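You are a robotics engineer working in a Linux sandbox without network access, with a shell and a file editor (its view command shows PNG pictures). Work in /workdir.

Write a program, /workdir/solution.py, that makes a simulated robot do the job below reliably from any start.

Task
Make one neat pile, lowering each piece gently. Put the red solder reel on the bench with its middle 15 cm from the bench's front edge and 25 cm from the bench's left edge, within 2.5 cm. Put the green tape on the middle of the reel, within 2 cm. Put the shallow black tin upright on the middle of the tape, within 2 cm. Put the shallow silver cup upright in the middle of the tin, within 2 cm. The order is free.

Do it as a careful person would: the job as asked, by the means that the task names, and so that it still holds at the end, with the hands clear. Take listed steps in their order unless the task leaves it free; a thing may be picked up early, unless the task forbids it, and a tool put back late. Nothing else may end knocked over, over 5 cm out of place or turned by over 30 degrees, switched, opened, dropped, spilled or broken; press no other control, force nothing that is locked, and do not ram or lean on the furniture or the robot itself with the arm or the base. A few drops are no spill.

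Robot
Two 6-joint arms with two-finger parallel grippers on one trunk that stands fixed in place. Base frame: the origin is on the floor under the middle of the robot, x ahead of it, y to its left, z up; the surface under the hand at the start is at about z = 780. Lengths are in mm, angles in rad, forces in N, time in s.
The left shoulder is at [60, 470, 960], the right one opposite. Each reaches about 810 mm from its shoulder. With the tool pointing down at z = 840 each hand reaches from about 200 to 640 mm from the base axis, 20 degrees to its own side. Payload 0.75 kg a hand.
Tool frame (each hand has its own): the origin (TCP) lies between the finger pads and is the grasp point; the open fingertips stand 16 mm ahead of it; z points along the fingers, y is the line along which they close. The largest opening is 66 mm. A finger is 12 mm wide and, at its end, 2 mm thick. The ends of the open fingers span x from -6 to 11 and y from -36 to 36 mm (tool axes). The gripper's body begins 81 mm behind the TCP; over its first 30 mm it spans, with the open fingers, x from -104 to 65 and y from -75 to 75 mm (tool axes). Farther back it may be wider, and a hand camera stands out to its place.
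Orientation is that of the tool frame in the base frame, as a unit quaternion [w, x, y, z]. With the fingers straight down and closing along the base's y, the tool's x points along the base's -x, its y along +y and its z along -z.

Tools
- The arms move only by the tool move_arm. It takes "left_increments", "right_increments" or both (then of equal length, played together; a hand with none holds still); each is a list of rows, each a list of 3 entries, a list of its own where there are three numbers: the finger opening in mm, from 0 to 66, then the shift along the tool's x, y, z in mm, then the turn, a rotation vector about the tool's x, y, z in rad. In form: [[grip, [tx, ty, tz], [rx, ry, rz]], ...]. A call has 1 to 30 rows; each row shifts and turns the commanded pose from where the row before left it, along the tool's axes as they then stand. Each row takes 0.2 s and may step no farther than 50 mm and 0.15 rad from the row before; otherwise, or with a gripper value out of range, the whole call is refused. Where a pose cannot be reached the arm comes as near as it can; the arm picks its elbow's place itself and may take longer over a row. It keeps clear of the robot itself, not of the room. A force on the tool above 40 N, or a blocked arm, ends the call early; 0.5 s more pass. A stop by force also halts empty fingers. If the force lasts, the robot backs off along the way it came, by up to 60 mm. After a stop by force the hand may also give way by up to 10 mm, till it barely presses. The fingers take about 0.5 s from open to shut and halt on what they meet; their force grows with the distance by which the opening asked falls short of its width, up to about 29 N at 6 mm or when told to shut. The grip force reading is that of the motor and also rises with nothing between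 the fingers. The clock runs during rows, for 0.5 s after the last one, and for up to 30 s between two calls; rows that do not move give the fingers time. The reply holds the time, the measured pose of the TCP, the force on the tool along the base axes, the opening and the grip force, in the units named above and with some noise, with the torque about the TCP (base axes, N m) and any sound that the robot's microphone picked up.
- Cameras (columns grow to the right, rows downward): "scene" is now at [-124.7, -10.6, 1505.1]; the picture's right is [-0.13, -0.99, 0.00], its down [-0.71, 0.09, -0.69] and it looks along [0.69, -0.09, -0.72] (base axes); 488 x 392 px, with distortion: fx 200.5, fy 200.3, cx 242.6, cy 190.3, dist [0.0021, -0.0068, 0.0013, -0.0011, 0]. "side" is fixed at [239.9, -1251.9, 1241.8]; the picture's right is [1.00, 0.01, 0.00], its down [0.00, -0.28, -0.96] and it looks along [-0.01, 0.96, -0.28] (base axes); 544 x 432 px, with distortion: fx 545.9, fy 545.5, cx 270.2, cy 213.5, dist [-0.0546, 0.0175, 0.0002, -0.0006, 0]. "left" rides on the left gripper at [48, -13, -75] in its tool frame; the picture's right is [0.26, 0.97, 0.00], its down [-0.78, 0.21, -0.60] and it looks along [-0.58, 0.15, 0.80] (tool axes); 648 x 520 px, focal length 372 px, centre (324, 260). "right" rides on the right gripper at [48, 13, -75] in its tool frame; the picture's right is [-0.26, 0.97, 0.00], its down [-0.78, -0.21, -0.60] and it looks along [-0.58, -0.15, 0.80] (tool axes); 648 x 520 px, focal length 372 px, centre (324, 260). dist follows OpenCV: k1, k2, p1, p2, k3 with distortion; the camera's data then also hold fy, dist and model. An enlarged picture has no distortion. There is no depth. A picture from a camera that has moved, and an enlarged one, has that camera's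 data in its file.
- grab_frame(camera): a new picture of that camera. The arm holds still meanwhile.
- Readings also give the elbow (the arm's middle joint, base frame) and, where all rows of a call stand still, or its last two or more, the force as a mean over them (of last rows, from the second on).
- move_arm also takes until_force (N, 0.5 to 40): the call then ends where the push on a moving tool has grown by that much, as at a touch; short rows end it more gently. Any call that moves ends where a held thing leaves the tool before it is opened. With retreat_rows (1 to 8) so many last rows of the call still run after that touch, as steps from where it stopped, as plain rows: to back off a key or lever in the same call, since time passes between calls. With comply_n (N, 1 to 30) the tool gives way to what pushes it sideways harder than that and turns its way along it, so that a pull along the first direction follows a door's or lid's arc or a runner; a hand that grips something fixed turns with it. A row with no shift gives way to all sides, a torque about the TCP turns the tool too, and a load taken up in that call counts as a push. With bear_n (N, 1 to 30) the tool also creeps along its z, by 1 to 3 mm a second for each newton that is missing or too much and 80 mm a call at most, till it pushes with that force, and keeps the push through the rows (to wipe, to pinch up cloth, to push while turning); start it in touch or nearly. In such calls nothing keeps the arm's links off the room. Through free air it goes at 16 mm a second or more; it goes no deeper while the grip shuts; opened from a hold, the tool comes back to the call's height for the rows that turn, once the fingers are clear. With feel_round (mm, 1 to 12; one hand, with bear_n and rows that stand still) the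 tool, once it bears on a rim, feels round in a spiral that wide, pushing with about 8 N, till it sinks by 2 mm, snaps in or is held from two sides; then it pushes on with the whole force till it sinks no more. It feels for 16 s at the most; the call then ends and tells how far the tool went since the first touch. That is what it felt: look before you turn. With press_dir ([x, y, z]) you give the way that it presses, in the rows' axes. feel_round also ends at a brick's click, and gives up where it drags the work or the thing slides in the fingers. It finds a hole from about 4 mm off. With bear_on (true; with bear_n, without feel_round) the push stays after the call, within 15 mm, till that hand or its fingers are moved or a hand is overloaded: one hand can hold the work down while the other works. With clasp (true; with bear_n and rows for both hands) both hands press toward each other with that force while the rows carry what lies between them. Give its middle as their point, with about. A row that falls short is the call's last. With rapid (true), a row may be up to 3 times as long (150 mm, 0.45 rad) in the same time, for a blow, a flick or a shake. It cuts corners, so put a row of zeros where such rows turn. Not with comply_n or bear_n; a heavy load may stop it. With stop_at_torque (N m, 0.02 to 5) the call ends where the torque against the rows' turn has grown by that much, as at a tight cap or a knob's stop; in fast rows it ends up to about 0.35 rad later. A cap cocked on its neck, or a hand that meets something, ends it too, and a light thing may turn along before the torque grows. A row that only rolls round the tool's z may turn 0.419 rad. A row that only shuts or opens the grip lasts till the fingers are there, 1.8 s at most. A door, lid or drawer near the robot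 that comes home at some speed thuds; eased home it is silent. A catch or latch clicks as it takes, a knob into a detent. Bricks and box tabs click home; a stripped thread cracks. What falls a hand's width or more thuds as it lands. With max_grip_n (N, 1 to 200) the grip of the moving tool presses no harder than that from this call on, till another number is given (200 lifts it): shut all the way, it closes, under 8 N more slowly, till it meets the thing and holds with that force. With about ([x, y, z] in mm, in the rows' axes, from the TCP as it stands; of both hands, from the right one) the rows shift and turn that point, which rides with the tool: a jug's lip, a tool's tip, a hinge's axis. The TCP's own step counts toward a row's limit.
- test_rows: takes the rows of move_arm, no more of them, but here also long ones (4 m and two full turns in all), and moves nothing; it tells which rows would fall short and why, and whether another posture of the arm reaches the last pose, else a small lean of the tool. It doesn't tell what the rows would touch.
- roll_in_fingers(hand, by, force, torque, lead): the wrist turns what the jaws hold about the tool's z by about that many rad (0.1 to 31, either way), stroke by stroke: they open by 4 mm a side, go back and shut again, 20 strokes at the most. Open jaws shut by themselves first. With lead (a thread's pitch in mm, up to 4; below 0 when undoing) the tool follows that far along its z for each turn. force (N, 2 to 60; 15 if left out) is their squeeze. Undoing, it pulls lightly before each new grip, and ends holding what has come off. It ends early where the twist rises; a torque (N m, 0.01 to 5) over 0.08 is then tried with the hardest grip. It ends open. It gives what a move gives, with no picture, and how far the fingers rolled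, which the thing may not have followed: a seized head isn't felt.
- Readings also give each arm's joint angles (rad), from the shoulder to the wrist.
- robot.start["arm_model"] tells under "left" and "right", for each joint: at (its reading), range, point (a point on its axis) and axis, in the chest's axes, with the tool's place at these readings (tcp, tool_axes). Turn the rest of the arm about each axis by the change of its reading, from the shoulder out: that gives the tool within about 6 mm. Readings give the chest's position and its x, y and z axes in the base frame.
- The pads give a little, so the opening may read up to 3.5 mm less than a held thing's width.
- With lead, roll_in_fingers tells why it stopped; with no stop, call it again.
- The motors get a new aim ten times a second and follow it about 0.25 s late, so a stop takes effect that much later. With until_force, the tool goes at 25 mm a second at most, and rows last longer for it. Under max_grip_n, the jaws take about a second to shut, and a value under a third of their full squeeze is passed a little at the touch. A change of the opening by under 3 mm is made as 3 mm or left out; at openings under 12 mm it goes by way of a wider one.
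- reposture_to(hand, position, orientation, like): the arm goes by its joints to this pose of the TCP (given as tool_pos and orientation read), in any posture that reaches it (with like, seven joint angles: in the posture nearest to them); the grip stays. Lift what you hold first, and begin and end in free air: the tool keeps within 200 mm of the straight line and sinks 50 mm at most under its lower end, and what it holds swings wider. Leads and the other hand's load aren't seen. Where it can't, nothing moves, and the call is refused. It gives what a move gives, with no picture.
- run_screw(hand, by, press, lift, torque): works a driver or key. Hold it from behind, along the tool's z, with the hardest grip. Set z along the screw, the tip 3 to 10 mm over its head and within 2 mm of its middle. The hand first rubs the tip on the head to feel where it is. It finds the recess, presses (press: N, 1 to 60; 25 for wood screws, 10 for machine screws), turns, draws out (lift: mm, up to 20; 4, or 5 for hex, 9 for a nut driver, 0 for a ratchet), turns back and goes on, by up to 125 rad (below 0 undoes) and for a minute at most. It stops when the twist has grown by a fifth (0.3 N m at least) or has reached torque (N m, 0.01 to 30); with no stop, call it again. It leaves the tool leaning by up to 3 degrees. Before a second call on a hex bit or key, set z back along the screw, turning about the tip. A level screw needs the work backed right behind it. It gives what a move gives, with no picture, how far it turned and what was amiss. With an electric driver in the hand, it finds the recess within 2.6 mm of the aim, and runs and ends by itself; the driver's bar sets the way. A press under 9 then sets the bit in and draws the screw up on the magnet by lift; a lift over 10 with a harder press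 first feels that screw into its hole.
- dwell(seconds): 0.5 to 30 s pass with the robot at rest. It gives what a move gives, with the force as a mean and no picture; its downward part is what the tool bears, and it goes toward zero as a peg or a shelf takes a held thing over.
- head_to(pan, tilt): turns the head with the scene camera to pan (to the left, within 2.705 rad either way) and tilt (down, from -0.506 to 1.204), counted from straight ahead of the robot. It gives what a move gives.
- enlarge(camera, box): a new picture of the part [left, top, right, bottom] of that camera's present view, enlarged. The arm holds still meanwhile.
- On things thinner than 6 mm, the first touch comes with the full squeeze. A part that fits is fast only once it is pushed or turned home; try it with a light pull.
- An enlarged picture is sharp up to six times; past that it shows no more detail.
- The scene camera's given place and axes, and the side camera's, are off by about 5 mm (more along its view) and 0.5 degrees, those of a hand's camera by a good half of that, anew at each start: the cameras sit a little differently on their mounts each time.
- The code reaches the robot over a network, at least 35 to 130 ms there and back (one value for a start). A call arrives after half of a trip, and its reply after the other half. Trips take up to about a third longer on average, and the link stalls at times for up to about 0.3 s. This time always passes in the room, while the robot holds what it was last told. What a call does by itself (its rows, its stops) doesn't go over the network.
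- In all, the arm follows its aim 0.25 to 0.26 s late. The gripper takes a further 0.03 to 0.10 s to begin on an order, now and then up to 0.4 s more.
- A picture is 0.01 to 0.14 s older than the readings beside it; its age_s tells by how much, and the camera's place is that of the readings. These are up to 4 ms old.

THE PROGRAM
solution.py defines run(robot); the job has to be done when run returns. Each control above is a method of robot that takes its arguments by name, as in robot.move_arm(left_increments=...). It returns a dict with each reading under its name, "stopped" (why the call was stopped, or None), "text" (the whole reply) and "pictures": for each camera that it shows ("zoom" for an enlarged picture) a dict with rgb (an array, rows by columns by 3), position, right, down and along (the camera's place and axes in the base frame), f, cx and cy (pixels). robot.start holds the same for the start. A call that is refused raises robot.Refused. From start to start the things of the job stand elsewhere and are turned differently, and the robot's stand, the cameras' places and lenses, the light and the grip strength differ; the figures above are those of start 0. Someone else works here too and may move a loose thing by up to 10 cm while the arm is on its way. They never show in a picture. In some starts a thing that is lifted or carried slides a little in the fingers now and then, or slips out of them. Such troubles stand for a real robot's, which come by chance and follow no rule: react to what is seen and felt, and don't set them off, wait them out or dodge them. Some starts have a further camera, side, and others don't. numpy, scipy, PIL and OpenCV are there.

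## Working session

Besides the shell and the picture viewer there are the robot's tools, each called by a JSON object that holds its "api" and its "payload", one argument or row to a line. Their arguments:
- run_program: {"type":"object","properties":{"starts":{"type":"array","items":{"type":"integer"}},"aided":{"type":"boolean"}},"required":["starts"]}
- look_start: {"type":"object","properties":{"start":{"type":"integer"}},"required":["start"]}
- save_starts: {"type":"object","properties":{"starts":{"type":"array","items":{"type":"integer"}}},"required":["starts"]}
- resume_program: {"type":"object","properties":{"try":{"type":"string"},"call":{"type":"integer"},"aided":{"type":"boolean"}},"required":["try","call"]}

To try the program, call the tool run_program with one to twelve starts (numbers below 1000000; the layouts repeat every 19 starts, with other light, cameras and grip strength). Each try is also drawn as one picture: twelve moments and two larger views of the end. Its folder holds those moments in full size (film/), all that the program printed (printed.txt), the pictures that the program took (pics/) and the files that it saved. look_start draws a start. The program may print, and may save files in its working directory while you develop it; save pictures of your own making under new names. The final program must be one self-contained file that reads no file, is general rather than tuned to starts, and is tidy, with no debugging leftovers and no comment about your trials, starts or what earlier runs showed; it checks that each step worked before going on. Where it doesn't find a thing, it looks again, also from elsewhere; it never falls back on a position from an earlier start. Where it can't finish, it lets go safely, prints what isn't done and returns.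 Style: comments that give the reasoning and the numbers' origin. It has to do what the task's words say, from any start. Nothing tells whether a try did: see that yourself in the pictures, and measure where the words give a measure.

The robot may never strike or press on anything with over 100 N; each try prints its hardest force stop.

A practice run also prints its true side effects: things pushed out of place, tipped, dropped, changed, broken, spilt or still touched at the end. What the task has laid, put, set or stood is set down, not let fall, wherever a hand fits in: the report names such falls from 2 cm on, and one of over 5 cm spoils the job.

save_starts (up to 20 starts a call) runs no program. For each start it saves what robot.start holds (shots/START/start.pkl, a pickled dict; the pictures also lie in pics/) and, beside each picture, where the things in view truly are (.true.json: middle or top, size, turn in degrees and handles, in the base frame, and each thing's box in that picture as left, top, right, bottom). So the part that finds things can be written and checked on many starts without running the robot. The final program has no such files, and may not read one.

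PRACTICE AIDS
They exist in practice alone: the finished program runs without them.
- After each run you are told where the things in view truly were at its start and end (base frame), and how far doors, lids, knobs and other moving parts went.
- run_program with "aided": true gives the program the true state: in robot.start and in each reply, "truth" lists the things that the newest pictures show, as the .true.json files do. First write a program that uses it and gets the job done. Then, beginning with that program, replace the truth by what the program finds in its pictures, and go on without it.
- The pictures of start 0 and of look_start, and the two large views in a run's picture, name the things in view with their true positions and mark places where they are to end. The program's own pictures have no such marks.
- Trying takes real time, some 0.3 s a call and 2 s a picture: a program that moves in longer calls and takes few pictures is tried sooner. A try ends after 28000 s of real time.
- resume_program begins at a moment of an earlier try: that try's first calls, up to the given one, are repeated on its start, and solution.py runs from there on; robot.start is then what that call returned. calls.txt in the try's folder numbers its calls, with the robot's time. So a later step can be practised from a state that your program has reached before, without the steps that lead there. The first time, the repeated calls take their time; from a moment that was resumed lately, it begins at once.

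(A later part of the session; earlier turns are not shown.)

{"api": "run_program", "payload": {
  "starts": [148,149,150,151,152,153,154,155,156],
  "aided": false
}}

```text
start 148: the program ran to its end; ended at 294 s after 195 calls; force stops 0; side effects: none; picture: runs/028_start148/film.png
truly, at the start (base frame, mm): reel of solder wire middle [369.0, 169.0, 794.0], turned -94.0 degrees; bench front strip top [315.0, -500.0, 780.0], turned -90.0 degrees; insulating tape middle [246.0, 99.0, 789.0], turned 96.0 degrees; black parts tin middle [381.0, -142.0, 791.0], turned -109.0 degrees; tip cleaner cup middle [261.0, -167.0, 791.0], turned 19.0 degrees; sponge middle [460.0, 190.0, 796.0]; pliers middle [497.0, -239.0, 788.0], turned -106.0 degrees; dusting brush middle [487.0, -10.0, 788.0], turned -89.0 degrees; mug middle [625.0, 205.0, 827.0], turned 110.0 degrees; flux brush middle [585.0, -250.0, 788.0], turned -77.0 degrees; green penlight cell middle [490.0, -420.0, 787.0], turned -66.0 degrees; block battery middle [635.0, -115.0, 804.0], turned -55.0 degrees; blown glass fuse middle [620.0, 50.0, 783.0], turned -50.0 degrees; ceramic fuse middle [612.0, -50.0, 783.0], turned -90.0 degrees; bulged brown capacitor middle [648.0, 94.0, 789.0], turned -130.0 degrees; glass fuse middle [616.0, 0.0, 783.0], turned -70.0 degrees
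truly, at the end (base frame, mm): reel of solder wire middle [353.0, 7.0, 794.0], turned -107.0 degrees; bench front strip top [315.0, -500.0, 780.0], turned -90.0 degrees; insulating tape middle [350.0, 17.0, 817.0], turned 56.0 degrees; black parts tin middle [346.0, 21.0, 838.0], turned -95.0 degrees; tip cleaner cup middle [347.0, 21.0, 842.0], turned 47.0 degrees; white penlight cell middle [498.0, -482.0, 787.0], turned -138.0 degrees; green penlight cell middle [490.0, -420.0, 787.0], turned -66.0 degrees; sponge middle [460.0, 190.0, 796.0]; cross screwdriver middle [575.0, -465.0, 795.0], turned -107.0 degrees; green timing board middle [530.0, -660.0, 785.0], turned -90.0 degrees; pliers middle [497.0, -239.0, 788.0], turned -106.0 degrees; mug middle [625.0, 205.0, 827.0], turned 110.0 degrees; cement resistor middle [500.0, -770.0, 784.0], turned -20.0 degrees; flux brush middle [585.0, -250.0, 788.0], turned -77.0 degrees; desk fan vanes middle [728.0, -300.0, 1045.0], turned to 0.0 degrees (shut 0.0, open 180.0)
truly, parts that move: desk fan vanes turns from 0 (shut) to 180 (open) degrees: 0 at the start, 0 to 0 on the way, 0 at the end
The pile stands at its place.

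start 149: the program ran to its end; ended at 370 s after 243 calls; force stops 0; side effects: none; picture: runs/028_start149/film.png
truly, at the start (base frame, mm): reel of solder wire middle [400.0, 11.0, 794.0], turned -85.0 degrees; bench front strip top [365.0, -600.0, 780.0], turned -90.0 degrees; insulating tape middle [284.0, 53.0, 789.0], turned 167.0 degrees; black parts tin middle [423.0, -231.0, 791.0], turned -176.0 degrees; tip cleaner cup middle [301.0, -125.0, 791.0], turned -178.0 degrees; sponge middle [510.0, 90.0, 796.0]; pliers middle [547.0, -339.0, 788.0], turned -106.0 degrees; flux brush middle [635.0, -350.0, 788.0], turned -77.0 degrees; green penlight cell middle [540.0, -520.0, 787.0], turned -66.0 degrees; dusting brush middle [537.0, -110.0, 788.0], turned -89.0 degrees; desk fan vanes middle [778.0, -400.0, 1045.0], turned to 0.0 degrees (shut 0.0, open 180.0); white penlight cell middle [548.0, -582.0, 787.0], turned -138.0 degrees; cross screwdriver middle [625.0, -565.0, 795.0], turned -107.0 degrees; block battery middle [685.0, -215.0, 804.0], turned -55.0 degrees; desk fan speed dial middle [750.0, -400.0, 827.0], turned to 0.0 degrees (shut 0.0, open 120.0); mug middle [675.0, 105.0, 827.0], turned 110.0 degrees
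truly, at the end (base frame, mm): reel of solder wire middle [399.0, -92.0, 794.0], turned -122.0 degrees; bench front strip top [365.0, -600.0, 780.0], turned -90.0 degrees; insulating tape middle [400.0, -79.0, 817.0], turned 105.0 degrees; black parts tin middle [401.0, -77.0, 838.0], turned -156.0 degrees; tip cleaner cup middle [399.0, -77.0, 842.0], turned 174.0 degrees; green penlight cell middle [540.0, -520.0, 787.0], turned -66.0 degrees; white penlight cell middle [548.0, -582.0, 787.0], turned -138.0 degrees; pliers middle [547.0, -339.0, 788.0], turned -106.0 degrees; sponge middle [510.0, 90.0, 796.0]; cross screwdriver middle [625.0, -565.0, 795.0], turned -107.0 degrees; flux brush middle [635.0, -350.0, 788.0], turned -77.0 degrees; green timing board middle [580.0, -760.0, 785.0], turned -90.0 degrees
truly, parts that move: desk fan vanes turns from 0 (shut) to 180 (open) degrees: 0 at the start, 0 to 0 on the way, 0 at the end; desk fan speed dial turns from 0 (shut) to 120 (open) degrees: 0 at the start, 0 to 0 on the way, 0 at the end; top drawer chest drawer slides from 0 (shut) to 315 (open) mm: 0 at the start, 0 to 0 on the way, 0 at the end
Starting over with the tape: the reel is not where it was seen.
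The pile stands at its place.

start 150: the program ran to its end; ended at 280 s after 195 calls; force stops 0; side effects: none; picture: runs/028_start150/film.png
truly, at the start (base frame, mm): reel of solder wire middle [377.0, 60.0, 794.0], turned -90.0 degrees; bench front strip top [315.0, -550.0, 780.0], turned -90.0 degrees; insulating tape middle [255.0, 102.0, 789.0], turned -137.0 degrees; black parts tin middle [384.0, -263.0, 791.0], turned 32.0 degrees; tip cleaner cup middle [268.0, -188.0, 791.0], turned -148.0 degrees; sponge middle [460.0, 140.0, 796.0]; dusting brush middle [487.0, -60.0, 788.0], turned -89.0 degrees; mug middle [625.0, 155.0, 827.0], turned 110.0 degrees; blown glass fuse middle [620.0, 0.0, 783.0], turned -50.0 degrees; glass fuse middle [616.0, -50.0, 783.0], turned -70.0 degrees; pliers middle [497.0, -289.0, 788.0], turned -106.0 degrees; bulged brown capacitor middle [648.0, 44.0, 789.0], turned -130.0 degrees; ceramic fuse middle [612.0, -100.0, 783.0], turned -90.0 degrees; dark blue capacitor middle [642.0, -56.0, 788.0], turned 25.0 degrees; small blue capacitor middle [657.0, -25.0, 786.0], turned -30.0 degrees; big black capacitor middle [652.0, -94.0, 791.0], turned -70.0 degrees
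truly, at the end (base frame, mm): reel of solder wire middle [353.0, -39.0, 794.0], turned -100.0 degrees; bench front strip top [315.0, -550.0, 780.0], turned -90.0 degrees; insulating tape middle [348.0, -29.0, 817.0], turned -176.0 degrees; black parts tin middle [345.0, -27.0, 838.0], turned 59.0 degrees; tip cleaner cup middle [344.0, -27.0, 842.0], turned -142.0 degrees; green penlight cell middle [490.0, -470.0, 787.0], turned -66.0 degrees; white penlight cell middle [498.0, -532.0, 787.0], turned -138.0 degrees; sponge middle [460.0, 140.0, 796.0]; cross screwdriver middle [575.0, -515.0, 795.0], turned -107.0 degrees; pliers middle [497.0, -289.0, 788.0], turned -106.0 degrees; green timing board middle [530.0, -710.0, 785.0], turned -90.0 degrees; flux brush middle [585.0, -300.0, 788.0], turned -77.0 degrees; mug middle [625.0, 155.0, 827.0], turned 110.0 degrees; desk fan vanes middle [728.0, -350.0, 1045.0], turned to 0.0 degrees (shut 0.0, open 180.0); desk fan speed dial middle [700.0, -350.0, 827.0], turned to 0.0 degrees (shut 0.0, open 120.0)
truly, parts that move: desk fan vanes turns from 0 (shut) to 180 (open) degrees: 0 at the start, 0 to 0 on the way, 0 at the end; desk fan speed dial turns from 0 (shut) to 120 (open) degrees: 0 at the start, 0 to 0 on the way, 0 at the end
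The pile stands at its place.

start 151: the program ran to its end; ended at 325 s after 232 calls; force stops 0; side effects: none; picture: runs/028_start151/film.png
truly, at the start (base frame, mm): reel of solder wire middle [398.0, 24.0, 794.0], turned -159.0 degrees; bench front strip top [315.0, -550.0, 780.0], turned -90.0 degrees; insulating tape middle [269.0, 118.0, 789.0], turned -87.0 degrees; black parts tin middle [400.0, -222.0, 791.0], turned 177.0 degrees; tip cleaner cup middle [240.0, -195.0, 791.0], turned 26.0 degrees; sponge middle [460.0, 140.0, 796.0]; dusting brush middle [487.0, -60.0, 788.0], turned -89.0 degrees; pliers middle [497.0, -289.0, 788.0], turned -106.0 degrees; mug middle [625.0, 155.0, 827.0], turned 110.0 degrees; blown glass fuse middle [620.0, 0.0, 783.0], turned -50.0 degrees; glass fuse middle [616.0, -50.0, 783.0], turned -70.0 degrees; bulged brown capacitor middle [648.0, 44.0, 789.0], turned -130.0 degrees; flux brush middle [585.0, -300.0, 788.0], turned -77.0 degrees; green penlight cell middle [490.0, -470.0, 787.0], turned -66.0 degrees; ceramic fuse middle [612.0, -100.0, 783.0], turned -90.0 degrees; dark blue capacitor middle [642.0, -56.0, 788.0], turned 25.0 degrees
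truly, at the end (base frame, mm): reel of solder wire middle [348.0, -39.0, 794.0], turned -161.0 degrees; bench front strip top [315.0, -550.0, 780.0], turned -90.0 degrees; insulating tape middle [354.0, -31.0, 817.0], turned -109.0 degrees; black parts tin middle [350.0, -27.0, 838.0], turned -165.0 degrees; tip cleaner cup middle [351.0, -29.0, 842.0], turned 73.0 degrees; green penlight cell middle [490.0, -470.0, 787.0], turned -66.0 degrees; white penlight cell middle [498.0, -532.0, 787.0], turned -138.0 degrees; sponge middle [460.0, 140.0, 796.0]; cross screwdriver middle [575.0, -515.0, 795.0], turned -107.0 degrees; pliers middle [497.0, -289.0, 788.0], turned -106.0 degrees; green timing board middle [530.0, -710.0, 785.0], turned -90.0 degrees; flux brush middle [585.0, -300.0, 788.0], turned -77.0 degrees; mug middle [625.0, 155.0, 827.0], turned 110.0 degrees; desk fan vanes middle [728.0, -350.0, 1045.0], turned to 0.0 degrees (shut 0.0, open 180.0); desk fan speed dial middle [700.0, -350.0, 827.0], turned to 0.0 degrees (shut 0.0, open 120.0)
truly, parts that move: desk fan vanes turns from 0 (shut) to 180 (open) degrees: 0 at the start, 0 to 0 on the way, 0 at the end; desk fan speed dial turns from 0 (shut) to 120 (open) degrees: 0 at the start, 0 to 0 on the way, 0 at the end; top drawer chest drawer slides from 0 (shut) to 315 (open) mm: 0 at the start, 0 to 0 on the way, 0 at the end; second drawer chest drawer slides from 0 (shut) to 315 (open) mm: 0 at the start, 0 to 0 on the way, 0 at the end
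Starting over with the reel: the reel is not where it was seen.
The pile stands at its place.

start 152: the program ran to its end; ended at 291 s after 194 calls; force stops 0; side effects: none; picture: runs/028_start152/film.png
truly, at the start (base frame, mm): reel of solder wire middle [356.0, 24.0, 794.0], turned 8.0 degrees; bench front strip top [315.0, -600.0, 780.0], turned -90.0 degrees; insulating tape middle [244.0, 44.0, 789.0], turned -100.0 degrees; black parts tin middle [340.0, -335.0, 791.0], turned -73.0 degrees; tip cleaner cup middle [238.0, -255.0, 791.0], turned 58.0 degrees; sponge middle [460.0, 90.0, 796.0]; dusting brush middle [487.0, -110.0, 788.0], turned -89.0 degrees; mug middle [625.0, 105.0, 827.0], turned 110.0 degrees; blown glass fuse middle [620.0, -50.0, 783.0], turned -50.0 degrees; glass fuse middle [616.0, -100.0, 783.0], turned -70.0 degrees; bulged brown capacitor middle [648.0, -6.0, 789.0], turned -130.0 degrees; pliers middle [497.0, -339.0, 788.0], turned -106.0 degrees; ceramic fuse middle [612.0, -150.0, 783.0], turned -90.0 degrees; dark blue capacitor middle [642.0, -106.0, 788.0], turned 25.0 degrees; small blue capacitor middle [657.0, -75.0, 786.0], turned -30.0 degrees; big black capacitor middle [652.0, -144.0, 791.0], turned -70.0 degrees
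truly, at the end (base frame, mm): reel of solder wire middle [357.0, -71.0, 794.0], turned 1.0 degrees; bench front strip top [315.0, -600.0, 780.0], turned -90.0 degrees; insulating tape middle [348.0, -76.0, 817.0], turned -72.0 degrees; black parts tin middle [347.0, -75.0, 838.0], turned -40.0 degrees; tip cleaner cup middle [346.0, -74.0, 842.0], turned 91.0 degrees; green penlight cell middle [490.0, -520.0, 787.0], turned -66.0 degrees; white penlight cell middle [498.0, -582.0, 787.0], turned -138.0 degrees; pliers middle [497.0, -339.0, 788.0], turned -106.0 degrees; cross screwdriver middle [575.0, -565.0, 795.0], turned -107.0 degrees; sponge middle [460.0, 90.0, 796.0]; flux brush middle [585.0, -350.0, 788.0], turned -77.0 degrees; desk fan vanes middle [728.0, -400.0, 1045.0], turned to 0.0 degrees (shut 0.0, open 180.0); green timing board middle [530.0, -760.0, 785.0], turned -90.0 degrees; desk fan speed dial middle [700.0, -400.0, 827.0], turned to 0.0 degrees (shut 0.0, open 120.0); mug middle [625.0, 105.0, 827.0], turned 110.0 degrees
truly, parts that move: desk fan vanes turns from 0 (shut) to 180 (open) degrees: 0 at the start, 0 to 0 on the way, 0 at the end; desk fan speed dial turns from 0 (shut) to 120 (open) degrees: 0 at the start, 0 to 0 on the way, 0 at the end; second drawer chest drawer slides from 0 (shut) to 315 (open) mm: 0 at the start, 0 to 0 on the way, 0 at the end; top drawer chest drawer slides from 0 (shut) to 315 (open) mm: 0 at the start, 0 to 0 on the way, 0 at the end
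The pile stands at its place.

start 153: the program ran to its end; ended at 289 s after 193 calls; force stops 0; side effects: none; picture: runs/028_start153/film.png
truly, at the start (base frame, mm): reel of solder wire middle [402.0, 79.0, 794.0], turned -113.0 degrees; bench front strip top [365.0, -550.0, 780.0], turned -90.0 degrees; insulating tape middle [282.0, 75.0, 789.0], turned -11.0 degrees; black parts tin middle [387.0, -193.0, 791.0], turned 90.0 degrees; tip cleaner cup middle [280.0, -41.0, 791.0], turned -66.0 degrees; sponge middle [510.0, 140.0, 796.0]; mug middle [675.0, 155.0, 827.0], turned 110.0 degrees; dusting brush middle [537.0, -60.0, 788.0], turned -89.0 degrees; bulged brown capacitor middle [698.0, 44.0, 789.0], turned -130.0 degrees; blown glass fuse middle [670.0, 0.0, 783.0], turned -50.0 degrees; pliers middle [547.0, -289.0, 788.0], turned -106.0 degrees
truly, at the end (base frame, mm): reel of solder wire middle [390.0, -43.0, 794.0], turned -122.0 degrees; bench front strip top [365.0, -550.0, 780.0], turned -90.0 degrees; insulating tape middle [390.0, -28.0, 817.0], turned -52.0 degrees; black parts tin middle [386.0, -21.0, 838.0], turned 99.0 degrees; tip cleaner cup middle [388.0, -22.0, 842.0], turned -75.0 degrees; green penlight cell middle [540.0, -470.0, 787.0], turned -66.0 degrees; white penlight cell middle [548.0, -532.0, 787.0], turned -138.0 degrees; sponge middle [510.0, 140.0, 796.0]; pliers middle [547.0, -289.0, 788.0], turned -106.0 degrees; cross screwdriver middle [625.0, -515.0, 795.0], turned -107.0 degrees; green timing board middle [580.0, -710.0, 785.0], turned -90.0 degrees; flux brush middle [635.0, -300.0, 788.0], turned -77.0 degrees
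truly, parts that move: top drawer chest drawer slides from 0 (shut) to 315 (open) mm: 0 at the start, 0 to 0 on the way, 0 at the end; second drawer chest drawer slides from 0 (shut) to 315 (open) mm: 0 at the start, 0 to 0 on the way, 0 at the end
The pile stands at its place.

start 154: the program ran to its end; ended at 286 s after 196 calls; force stops 0; side effects: none; picture: runs/028_start154/film.png
truly, at the start (base frame, mm): reel of solder wire middle [377.0, 110.0, 794.0], turned -90.0 degrees; bench front strip top [315.0, -500.0, 780.0], turned -90.0 degrees; insulating tape middle [284.0, 144.0, 789.0], turned 57.0 degrees; black parts tin middle [357.0, -184.0, 791.0], turned -130.0 degrees; tip cleaner cup middle [251.0, -126.0, 791.0], turned -63.0 degrees; sponge middle [460.0, 190.0, 796.0]; dusting brush middle [487.0, -10.0, 788.0], turned -89.0 degrees; pliers middle [497.0, -239.0, 788.0], turned -106.0 degrees; mug middle [625.0, 205.0, 827.0], turned 110.0 degrees; flux brush middle [585.0, -250.0, 788.0], turned -77.0 degrees; blown glass fuse middle [620.0, 50.0, 783.0], turned -50.0 degrees; glass fuse middle [616.0, 0.0, 783.0], turned -70.0 degrees; bulged brown capacitor middle [648.0, 94.0, 789.0], turned -130.0 degrees; block battery middle [635.0, -115.0, 804.0], turned -55.0 degrees; ceramic fuse middle [612.0, -50.0, 783.0], turned -90.0 degrees; green penlight cell middle [490.0, -420.0, 787.0], turned -66.0 degrees
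truly, at the end (base frame, mm): reel of solder wire middle [352.0, 6.0, 794.0], turned -100.0 degrees; bench front strip top [315.0, -500.0, 780.0], turned -90.0 degrees; insulating tape middle [347.0, 15.0, 817.0], turned 49.0 degrees; black parts tin middle [349.0, 13.0, 838.0], turned -115.0 degrees; tip cleaner cup middle [347.0, 13.0, 842.0], turned -20.0 degrees; white penlight cell middle [498.0, -482.0, 787.0], turned -138.0 degrees; green penlight cell middle [490.0, -420.0, 787.0], turned -66.0 degrees; sponge middle [460.0, 190.0, 796.0]; cross screwdriver middle [575.0, -465.0, 795.0], turned -107.0 degrees; green timing board middle [530.0, -660.0, 785.0], turned -90.0 degrees; pliers middle [497.0, -239.0, 788.0], turned -106.0 degrees; mug middle [625.0, 205.0, 827.0], turned 110.0 degrees; cement resistor middle [500.0, -770.0, 784.0], turned -20.0 degrees; flux brush middle [585.0, -250.0, 788.0], turned -77.0 degrees; desk fan vanes middle [728.0, -300.0, 1045.0], turned to 0.0 degrees (shut 0.0, open 180.0)
truly, parts that move: desk fan vanes turns from 0 (shut) to 180 (open) degrees: 0 at the start, 0 to 0 on the way, 0 at the end; top drawer chest drawer slides from 0 (shut) to 315 (open) mm: 0 at the start, 0 to 0 on the way, 0 at the end; second drawer chest drawer slides from 0 (shut) to 315 (open) mm: 0 at the start, 0 to 0 on the way, 0 at the end
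The pile stands at its place.

start 155: the program ran to its end; ended at 283 s after 188 calls; force stops 0; side effects: none; picture: runs/028_start155/film.png
truly, at the start (base frame, mm): reel of solder wire middle [427.0, 60.0, 794.0], turned -90.0 degrees; bench front strip top [365.0, -550.0, 780.0], turned -90.0 degrees; insulating tape middle [297.0, 94.0, 789.0], turned 147.0 degrees; black parts tin middle [439.0, -221.0, 791.0], turned 10.0 degrees; tip cleaner cup middle [337.0, -264.0, 791.0], turned 3.0 degrees; sponge middle [510.0, 140.0, 796.0]; dusting brush middle [537.0, -60.0, 788.0], turned -89.0 degrees; pliers middle [547.0, -289.0, 788.0], turned -106.0 degrees; mug middle [675.0, 155.0, 827.0], turned 110.0 degrees; blown glass fuse middle [670.0, 0.0, 783.0], turned -50.0 degrees; glass fuse middle [666.0, -50.0, 783.0], turned -70.0 degrees; bulged brown capacitor middle [698.0, 44.0, 789.0], turned -130.0 degrees; ceramic fuse middle [662.0, -100.0, 783.0], turned -90.0 degrees; dark blue capacitor middle [692.0, -56.0, 788.0], turned 25.0 degrees; small blue capacitor middle [707.0, -25.0, 786.0], turned -30.0 degrees; big black capacitor middle [702.0, -94.0, 791.0], turned -70.0 degrees
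truly, at the end (base frame, mm): reel of solder wire middle [403.0, -44.0, 794.0], turned -99.0 degrees; bench front strip top [365.0, -550.0, 780.0], turned -90.0 degrees; insulating tape middle [398.0, -36.0, 817.0], turned 154.0 degrees; black parts tin middle [401.0, -37.0, 838.0], turned 31.0 degrees; tip cleaner cup middle [401.0, -36.0, 842.0], turned 23.0 degrees; green penlight cell middle [540.0, -470.0, 787.0], turned -66.0 degrees; white penlight cell middle [548.0, -532.0, 787.0], turned -138.0 degrees; sponge middle [510.0, 140.0, 796.0]; pliers middle [547.0, -289.0, 788.0], turned -106.0 degrees; cross screwdriver middle [625.0, -515.0, 795.0], turned -107.0 degrees; green timing board middle [580.0, -710.0, 785.0], turned -90.0 degrees; flux brush middle [635.0, -300.0, 788.0], turned -77.0 degrees; mug middle [675.0, 155.0, 827.0], turned 110.0 degrees
truly, parts that move: top drawer chest drawer slides from 0 (shut) to 315 (open) mm: 0 at the start, 0 to 0 on the way, 0 at the end
The pile stands at its place.

start 156: the program ran to its end; ended at 348 s after 239 calls; force stops 0; side effects: none; picture: runs/028_start156/film.png
truly, at the start (base frame, mm): reel of solder wire middle [377.0, 60.0, 794.0], turned -90.0 degrees; bench front strip top [315.0, -550.0, 780.0], turned -90.0 degrees; insulating tape middle [273.0, 115.0, 789.0], turned 52.0 degrees; black parts tin middle [370.0, -207.0, 791.0], turned 22.0 degrees; tip cleaner cup middle [265.0, -102.0, 791.0], turned 92.0 degrees; sponge middle [460.0, 140.0, 796.0]; pliers middle [497.0, -289.0, 788.0], turned -106.0 degrees; dusting brush middle [487.0, -60.0, 788.0], turned -89.0 degrees; flux brush middle [585.0, -300.0, 788.0], turned -77.0 degrees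; block battery middle [635.0, -165.0, 804.0], turned -55.0 degrees; ceramic fuse middle [612.0, -100.0, 783.0], turned -90.0 degrees; mug middle [625.0, 155.0, 827.0], turned 110.0 degrees; green penlight cell middle [490.0, -470.0, 787.0], turned -66.0 degrees; glass fuse middle [616.0, -50.0, 783.0], turned -70.0 degrees; big black capacitor middle [652.0, -94.0, 791.0], turned -70.0 degrees; dark blue capacitor middle [642.0, -56.0, 788.0], turned 25.0 degrees
truly, at the end (base frame, mm): reel of solder wire middle [352.0, -34.0, 794.0], turned -112.0 degrees; bench front strip top [315.0, -550.0, 780.0], turned -90.0 degrees; insulating tape middle [350.0, -21.0, 817.0], turned 29.0 degrees; black parts tin middle [351.0, -20.0, 838.0], turned 33.0 degrees; tip cleaner cup middle [350.0, -19.0, 842.0], turned 112.0 degrees; green penlight cell middle [490.0, -470.0, 787.0], turned -66.0 degrees; white penlight cell middle [498.0, -532.0, 787.0], turned -138.0 degrees; sponge middle [460.0, 140.0, 796.0]; cross screwdriver middle [575.0, -515.0, 795.0], turned -107.0 degrees; pliers middle [497.0, -289.0, 788.0], turned -106.0 degrees; green timing board middle [530.0, -710.0, 785.0], turned -90.0 degrees; flux brush middle [585.0, -300.0, 788.0], turned -77.0 degrees; mug middle [625.0, 155.0, 827.0], turned 110.0 degrees; desk fan vanes middle [728.0, -350.0, 1045.0], turned to 0.0 degrees (shut 0.0, open 180.0); desk fan speed dial middle [700.0, -350.0, 827.0], turned to 0.0 degrees (shut 0.0, open 120.0)
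truly, parts that move: desk fan vanes turns from 0 (shut) to 180 (open) degrees: 0 at the start, 0 to 0 on the way, 0 at the end; desk fan speed dial turns from 0 (shut) to 120 (open) degrees: 0 at the start, 0 to 0 on the way, 0 at the end
Starting over with the tape: the reel is not where it was seen.
The pile stands at its place.
```

```bash
cd /workdir && sed -n 420,830p solution.py
```

```text
        self.drag = self.usual_drag.copy()
        self.slant = np.eye(3)      # true against read axes, as seen along the arm
        self.mount = np.zeros(3)    # the camera's true against its given place, tool frame

    def read(self, reply):
        w, x, y, z = reply[self.side + "_orientation"]
        self.read_axes = Rotation.from_quat([x, y, z, w]).as_matrix()
        self.tcp = np.array(reply[self.side + "_tool_pos"], float)
        self.opening = reply[self.side + "_width"]
        self.joints = self.joints_for(self.tcp, self.read_axes, self.joints)

    def pose_at(self, joints):
        """The TCP's place and axes at these joint angles, and the Jacobian."""
        zeros, axes, points, tcp, tool = self.model
        spin, shift, lines = np.eye(3), np.zeros(3), []
        for axis, point, angle in zip(axes, points, joints - zeros):
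            lines.append((spin @ axis, spin @ point + shift))
            own = turn(axis * angle)
            spin, shift = spin @ own, shift + spin @ (point - own @ point)
        tcp = spin @ tcp + shift
        return tcp, spin @ tool, np.array([[*np.cross(a, tcp - p), *a] for a, p in lines]).T

    def joints_for(self, tcp, axes, joints):
        weights = np.array([1, 1, 1, 200, 200, 200])  # a turn counts by the hand's length
        for _ in range(30):
            now, now_axes, jacobian = self.pose_at(joints)
            miss = weights * np.concatenate([tcp - now, rotvec(axes @ now_axes.T)])
            if np.abs(miss).max() < 0.01:
                break
            jacobian *= weights[:, None]
            step = np.linalg.solve(jacobian.T @ jacobian + np.eye(6), jacobian.T @ miss)
            joints = joints + step / max(1, np.abs(step).max() / 0.3)
        return joints

    def heading(self, point):
        x, y, _ = point - self.shoulder
        return np.arctan2(y, x)

    def levelling(self, point):
        """The turn from read to true axes for a hand at this point."""
        along_arm = turn(self.heading(point) * UP)
        return along_arm @ self.slant @ along_arm.T

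    @property
    def axes(self):
        return self.levelling(self.tcp) @ self.read_axes

    @property
    def tip(self):
        return self.tcp + self.axes @ TIP

    def overreach(self, tip, axes):
        """How far the wrist would be beyond 592 mm; the arm is straight at 606."""
        return np.linalg.norm(tip + axes @ WRIST - self.shoulder) - 592

    def move(self, tip, axes, opening=None, pace=28.0, free=True):
        """Takes the fingertips to a pose along a straight line, at most pace mm a row.

        Each joint is aimed ahead by what its friction will keep back. free says that nothing
        is touched, so that what is missed in the end tells about that friction.
        """
        tip = tip - max(self.overreach(tip, axes), 0) * unit(tip + axes @ WRIST - self.shoulder)
        tcp = tip - axes @ TIP
        shift, twist = tcp - self.tcp, rotvec(self.levelling(tcp).T @ axes @ self.read_axes.T)
        # The wrist, some 200 mm up, keeps that pace too. Starting and stopping softly makes
        # the middle rows 1.5 times the mean.
        rows = max(np.linalg.norm(shift) / pace, np.linalg.norm(twist) / min(pace / 200, 0.1))
        count = int(1.5 * rows) + 1
        path = [self.joints]
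        for s in np.arange(1, count + 1) / count:
            s = s * s * (3 - 2 * s)
            path.append(self.joints_for(self.tcp + s * shift, turn(s * twist) @ self.read_axes,
                                        path[-1]))
        ways = np.clip(np.diff(path, axis=0) * count / 7e-4, -1, 1)  # readings show 0.7 mrad
        self.grip = self.grip if opening is None else opening
        self.send(path + self.sag + self.drag * np.vstack([ways[:1], ways]))
        if free:
            miss = (path[-1] - self.joints) * (ways[-1] * (path[-1] - path[0]) >= 0)
            miss = np.clip(miss, -0.02, 0.02)  # more than this is no friction
            self.sag = self.sag + 0.55 * miss
            self.drag = np.clip(self.drag + 0.25 * miss * ways[-1],
                                0.5 * self.usual_drag, 1.7 * self.usual_drag)

    def send(self, aims):
        """Runs through these joint angles, and rests for a row."""
        rows = []
        for joints in aims:
            tcp, axes, _ = self.pose_at(joints)
            shift, twist = tcp - self.aim[0], rotvec(self.aim[1].T @ axes)
            parts = int(max(np.linalg.norm(shift) / 48, np.linalg.norm(twist) / 0.145)) + 1
            rows += [[self.grip, ((shift / parts) @ self.aim[1] @ turn(twist * i / parts)).tolist(),
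                      (twist / parts).tolist()] for i in range(parts)]
            self.aim = (tcp, axes)
        self.play(rows + [[self.grip, [0, 0, 0], [0, 0, 0]]])

    def play(self, rows):
        for first in range(0, len(rows), 30):
            reply = self.robot.move_arm(**{self.side + "_increments": rows[first:first + 30]})
            self.read(reply)
            if reply["stopped"]:
                self.aim = (self.tcp, self.read_axes)  # a stop does the same to the command
                raise Setback(f"the {self.side} arm {reply['stopped']}")

    def settle(self, tip, axes, within, pace):
        """Moves, and makes up for what is missed, unless the hand is held back."""
        sag = self.sag
        for attempt in range(4):
            self.move(tip, axes, pace=pace)
            miss = self.tip - tip
            if np.linalg.norm(miss) < within:
                break
            # Stiff joints give in after a try or two. Something under the hand does not.
            if (attempt and miss[2] > within + 5) or (
                    attempt == 3 and np.linalg.norm(miss) > within + 5):
                self.sag = sag
                raise Setback(f"the {self.side} hand is held back")

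    def can_pass(self, tips, axes):
        """Whether the robot's own body leaves room for the hand at these places in turn."""
        rows, (tcp, now) = [], self.aim
        for tip in tips:
            step = tip - axes @ TIP - tcp
            rows.append([self.grip, (step @ now).tolist(), rotvec(now.T @ axes).tolist()])
            tcp, now = tcp + step, axes
        return "short" not in self.robot.test_rows(**{self.side + "_increments": rows})["text"]

        """Moves the fingers alone, with the joints' aims eased so that they press on nothing."""
        self.send([self.joints + self.sag])
        self.grip = opening
        self.play([[opening, [0, 0, 0], [0, 0, 0]]] * 3)

    def to_hand(self, spot):
        return spot._replace(top=(spot.top - self.tcp) @ self.axes, axis=spot.axis @ self.axes)

    def from_hand(self, spot):
        return spot._replace(top=self.tcp + self.axes @ spot.top, axis=self.axes @ spot.axis)

    def snap(self):
        """A picture from the hand, with its camera's pose in the tool frame."""
        view = View(self.robot.grab_frame(camera=self.side)["pictures"][self.side])
        view.position = (view.position - self.tcp) @ self.read_axes + self.mount
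        view.axes = self.read_axes.T @ view.axes
        return view

    def look(self):
        """A picture from the hand in the arm's frame, with the fingers left out."""
        view = self.snap()
        for part in FINGER_PARTS:
            for finger in both_fingers(part, self.opening):
                view.hide(finger)
        view.position, view.axes = self.tcp + self.axes @ view.position, self.axes @ view.axes
        return view

    def calibrate(self, views):
        """Finds where the camera sits, from the open fingers before changing backgrounds."""
        share = np.linspace(0.05, 0.95, 30)[:, None]
        ends = np.concatenate(both_fingers(FINGER_EDGES, FULL_OPENING))
        points = ends[:, :1] + share * (ends[:, 1:] - ends[:, :1])
        dx, dy = unit(np.diff(views[0].project(ends), axis=1)).transpose(2, 0, 1)
        doubled = np.stack([dy * dy - dx * dx, -2 * dx * dy], axis=-1)

        def misfit(shifts, field):
            pixels = views[0].project(points - shifts[..., None, None, :])
            return -(sample(field, pixels) * doubled).mean(axis=(-1, -2, -3))

        coarse, fine = (np.mean([edge_field(view.rgb, blur) for view in views], axis=0)
                        for blur in (1.5, 0.7))
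        grid = np.mgrid[-9:9.1, -9:9.1, -9:9.1].reshape(3, -1).T  # three times the stated error
        first = grid[np.argmin(misfit(grid, coarse))]
        near = first + grid / 6
        self.mount = self.mount + near[np.argmin(misfit(near, fine))]

    def level_by(self, view, spot):
        """Learns the hand's slant from a piece that stands level, and rights view and piece."""
        fix, along_arm = swing(spot.axis, UP), turn(self.heading(self.tcp) * UP)
        self.slant = along_arm.T @ fix @ along_arm @ self.slant
        view.turn_about(self.tcp, fix)
        return Spot(spot.shape, self.tcp + fix @ (spot.top - self.tcp))


# ---------------------------------------------------------------- the bench, seen from the head

WORK_AREA = np.array([380.0, -60.0, BENCH_Z])  # the middle of what the two hands reach
# Wide views as a middle and a half width: the work area, its right, its left and its back.
WIDE_VIEWS = [(WORK_AREA + [x, y, 0], half)
              for x, y, half in ((0, 0, 420), (0, -260, 300), (0, 220, 300), (170, 0, 420))]
CLUTTER_HEIGHT = 35.0  # the sponge, the highest of the other things within reach


class Bench:
    """What the head camera has seen: the pieces, what each rests on, and the other things."""

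    def __init__(self, robot):
        self.robot = robot
        robot.head_to(pan=-0.1, tilt=0.95)  # looks at the work area
        self.whole = View(robot.grab_frame(camera="scene")["pictures"]["scene"])
        self.spots, self.under, self.views = {}, {}, []
        self.clutter = self.wire = np.zeros((0, 3))

    def view(self, point, half):
        """An enlarged picture reaching half mm to each side of a point, one for each survey."""
        middle, limits = self.whole.project(point), np.array(self.whole.rgb.shape[1::-1])
        for earlier, size, view in self.views:
            if size == half and np.abs(earlier - middle).max() < 10:
                return view
        span = np.minimum(half * self.whole.scale(point) * np.array([1, 0.8]), limits / 2)
        inside = np.clip(middle, span, limits - span)
        box = [int(edge) for edge in (*(inside - span), *(inside + span))]
        view = View(self.robot.enlarge(camera="scene", box=box)["pictures"]["zoom"])
        self.views.append((middle, half, view))
        return view

    def look_closely(self, guess, found, reach, loose_z, loose_tilt):
        """Fits a piece in a close view, leaving out the pieces found so far."""
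        # Of a cup in the tin only the top hides anything.
        others = [spot._replace(shape=CUP._replace(height=0))
                  if (spot.shape, guess.shape) == (CUP, TIN) else spot for spot in found]
        return find(self.view(guess.top, 150).without(others), guess, reach, loose_z, loose_tilt)

    def sightings(self, shape, found):
        """Tries ever less likely places for a piece; gives the piece or None for each."""
        last = self.spots.get(shape)
        if last:
            yield self.look_closely(last, found, 20, 5, 0.02)
        for middle, half in WIDE_VIEWS:
            poses = [resting(shape, middle, BENCH_Z + height) for height in (0, 50)]
            for guess in search(self.view(middle, half), poses, (200, half)):
                yield self.look_closely(guess, found, 12, 10, 0.02)
            if last and any(np.linalg.norm(other.foot - last.top) < 22 for other in found):
                yield last  # a wider piece stands on it and hides it
            if last:
                yield self.look_closely(resting(shape, last.top, BENCH_Z + 20), found, 70, 12, 0.45)
                last = None

    def locate(self, shape, found):
        spot = next(filter(None, self.sightings(shape, found)), None)
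        # A level piece in the open scores 0.6 or more. With less it may well be leaning.
        if spot and spot.fit < 0.62 and all(apart(spot.top, other.top) > 40 for other in found):
            leaning = self.look_closely(spot, found, 15, 10, 0.4)
            if leaning and leaning.fit > spot.fit + 0.05:
                return leaning
        return spot

    def survey(self):
        """Finds the pieces anew, from the top of the pile down. The hands must be parked."""
        self.views, found = [], []
        for shape in PILE[::-1]:
            found += filter(None, [self.locate(shape, found)])
        self.spots, self.under = {}, {}
        # Heights are seen to about a centimetre; in doubt the pieces are in the pile's order.
        for spot in sorted(found, key=lambda spot: spot.foot[2] + 8 * PILE.index(spot.shape)):
            self.enter(spot)
        self.map_clutter()
        self.map_wire()

    def enter(self, spot):
        """Notes a piece and what it rests on.

        A picture gives the line of sight far better than the distance along it, so a level
        piece is moved along that line till it stands on its support.
        """
        shape, sight = spot.shape, spot.top - self.whole.position
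        # A support bears a piece near its middle on its seat, and further out on its top.
        rests = [(other, level, within)
                 for other in sorted(self.spots.values(), key=lambda other: -other.top[2])
                 for level, within in ((seat(other, shape), 10), (other.top[2], other.shape.outer))]
        for support, level, within in rests + [(None, BENCH_Z, None)]:
            rise = level - spot.foot[2]
            top = spot.top + sight * rise / sight[2]
            if support is None or (abs(rise) < 20 and apart(top, support.top) < within):
                self.spots[shape] = spot if spot.leans else Spot(shape, top, UP, spot.fit)
                self.under[shape] = support and support.shape
                return

    def loose_pieces(self):
        """All pieces but a cup that sits in the tin, which can only go where the tin goes."""
        return [spot for spot in self.spots.values()
                if spot.leans or (spot.shape, self.under[spot.shape]) != (CUP, TIN)
                or spot.foot[2] > self.spots[TIN].top[2] - 5]

    def on_top_of(self, piece):
        """The highest piece that stands or leans on this one, or else that one itself."""
        for spot in self.loose_pieces():
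            overlaps = apart(spot.top, piece.top) < spot.shape.outer + piece.shape.outer
            if spot.top[2] > piece.top[2] and (
                    overlaps if spot.leans else self.under[spot.shape] is piece.shape):
                return self.on_top_of(spot)
        return piece

    def way_out(self, piece):
        """The sideways step that takes a piece 12 mm clear of higher ones, before it is lifted."""
        steps = [max(spot.shape.outer + piece.shape.outer + 12 - apart(piece.top, spot.top), 0)
                 * unit((piece.top - spot.top) * [1, 1, 0])
                 for spot in self.loose_pieces() if spot.top[2] > piece.top[2] + 3]
        return max(steps, key=np.linalg.norm, default=np.zeros(3))

    def map_clutter(self):
        """Lists the points of the bench that are too bright or too coloured to be its mat."""
        view = self.view(*WIDE_VIEWS[0]).without(self.spots.values(), margin=4)
        # Any nearer, the robot's own deck comes between the head and the bench.
        grid = WORK_AREA + np.mgrid[-160:260:3, -450:450:3, 0:1].reshape(3, -1).T
        grid = grid[view.shows(grid)]
        colours = sample(cv2.medianBlur(view.rgb, 5), view.project(grid))  # wipes out specks
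        self.clutter = grid[colours.max(axis=1) > 1.7 * np.median(colours) + 10]

    def map_wire(self):
        """Lists points along the loose end of the reel's wire, where that shows.

        It is a thin bright line 6 mm under the reel's top, out to 62 mm from its axis, and so
        stiff that a finger coming down on it tips the reel.
        """
        self.wire = np.zeros((0, 3))
        if reel := self.spots.get(REEL):
            view = self.view(reel.top, 150).without(self.spots.values())
            white = view.rgb.min(axis=2) + 1
            thin = cv2.morphologyEx(white, cv2.MORPH_TOPHAT, np.ones((5, 5))) / np.median(white)
            thin = np.minimum(maximum_filter(thin, 5), 0.6) * view.free  # a glint counts no more
            rays = reel.points([(radius, -6) for radius in range(28, 63, 2)])
            scores = sample(thin, view.project(rays)).mean(axis=0)
            if scores.max() > 0.25:  # the wire scores 0.3 or more, the mat's weave up to 0.2
                self.wire = rays[:, scores.argmax()]

    def wire_room(self, points):
        """How far each point is, seen from above, from the wire, if that reaches up to it."""
        reaches = points[:, 2:] < self.wire[:, 2] + 3
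        return apart(points[:, None], self.wire).min(axis=1, where=reaches, initial=np.inf)

    def room(self, points, shape):
        """How far each point is, seen from above, from what reaches up to it, but one piece."""
        room = cKDTree(self.clutter[:, :2]).query(points[:, :2])[0]
        room[points[:, 2] > BENCH_Z + CLUTTER_HEIGHT] = np.inf
        for spot in self.spots.values():
            if spot.shape is not shape:
                gap = apart(points, spot.top) - spot.shape.outer
                room = np.where(points[:, 2] < spot.top[2] + 3, np.minimum(room, gap), room)
        return room if shape is REEL else np.minimum(room, self.wire_room(points))

    def clear_level(self, start, end, shape):
        """The lowest level at which a piece and the fingers on it pass along a straight way."""
        way = np.linspace(start, end, 60) * [1, 1, 0]
        for level in np.arange(BENCH_Z, BENCH_Z + 120, 2):
            if self.room(way + level * UP, shape).min() > shape.outer + 25:
                break
        return level


# ---------------------------------------------------------------- moving one piece

class Hold(NamedTuple):
    """How a piece is taken."""
    radius: float   # from its axis to the middle between the fingers
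    depth: float    # of the fingertips under its top
    opening: float  # on the way in
    release: float  # on the way out


# Only the reel is narrow enough to be taken across; the others are taken by their wall,
# with the tips 4 to 5 mm over the floor, which is as deep as the arm's errors allow.
HOLDS = {REEL: Hold(0, 17, 66, 66), TAPE: Hold(24, 14, 34, 28),
         TIN: Hold(35.9, 15, 26, 20), CUP: Hold(29.8, 14.5, 26, 12)}
CARRY_GAP = 15.0  # under a carried piece: the arm strays up to a centimetre from its line


class Transfer:
    """Takes one piece from where the head saw it to a target, with one hand.

    swivel turns the hand off its arm's heading for the grasp, lean tips it outward for reach,
    and side tells which way along the tool's y a piece held by its wall lies.
    """

    def __init__(self, bench, arm, piece, target, support, swivel, lean, side):
        self.bench, self.arm, self.piece = bench, arm, piece
        self.target, self.support, self.swivel, self.side = target, support, swivel, side
        self.shape, self.hold = piece.shape, HOLDS[piece.shape]
        self.start_axes = hand_axes(arm.heading(piece.top) + swivel, lean)
        self.end_axes = hand_axes(arm.heading(target.top), lean)
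        self.offset = np.zeros(3)  # from the head camera's frame to the arm's
        self.held = None           # the piece in the fingers, in the tool frame
        self.unloaded_sag = arm.sag

        tip, axes = self.grasp(piece, self.start_axes)
        # The fingers' backs, at their tips and 40 mm further up.
        backs = tip + np.array([(x * wide, y * (self.hold.opening / 2 + thick), -up)
                                for wide, thick, up in ((10, 4, 0), (24, 25, 40))
                                for x in (-1, 0, 1) for y in (-1, 1)]) @ axes.T
        cramped = max(0, 15 - min(*bench.room(backs, self.shape), *bench.wire_room(backs)))
        beyond = max(arm.overreach(tip, axes), arm.overreach(target.top, self.end_axes))
        self.reaches = beyond < -9  # the frames differ by about that much
        # In a nearly straight arm, the joints' friction reads as a force that can stop it.
        stretched = max(beyond + 30, 0)
        # A hand's camera looks across to one side, and sees more of a piece held on that side.
        blind = self.hold.radius > 0 and side != np.sign(arm.shoulder[1])
        low = piece.top[2] - tip[2]  # a leaning piece is best taken by its high side
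        self.cost = 20 * lean + 3 * abs(swivel) + cramped + 5 * blind + (stretched + low) / 2

    def grasp(self, spot, axes, height=None):
        """The hand's pose on a piece at this spot, or with its tips at a height over that.

        axes are those that the hand would have if the piece were level.
        """
        axes = swing(UP, spot.axis) @ axes
        height = -self.hold.depth if height is None else height
        return spot.top - self.side * self.hold.radius * axes[:, 1] + height * spot.axis, axes

    def is_clear(self):
        """Whether the robot's deck leaves room for the grasp, with the frames' error to spare."""
        tip, axes = self.grasp(self.piece, self.start_axes)
        return self.arm.can_pass([tip - 100 * axes[:, 2], tip - [18, 0, 10]], axes)

    def sight(self, spot, reach, loose_z, loose_tilt):
```

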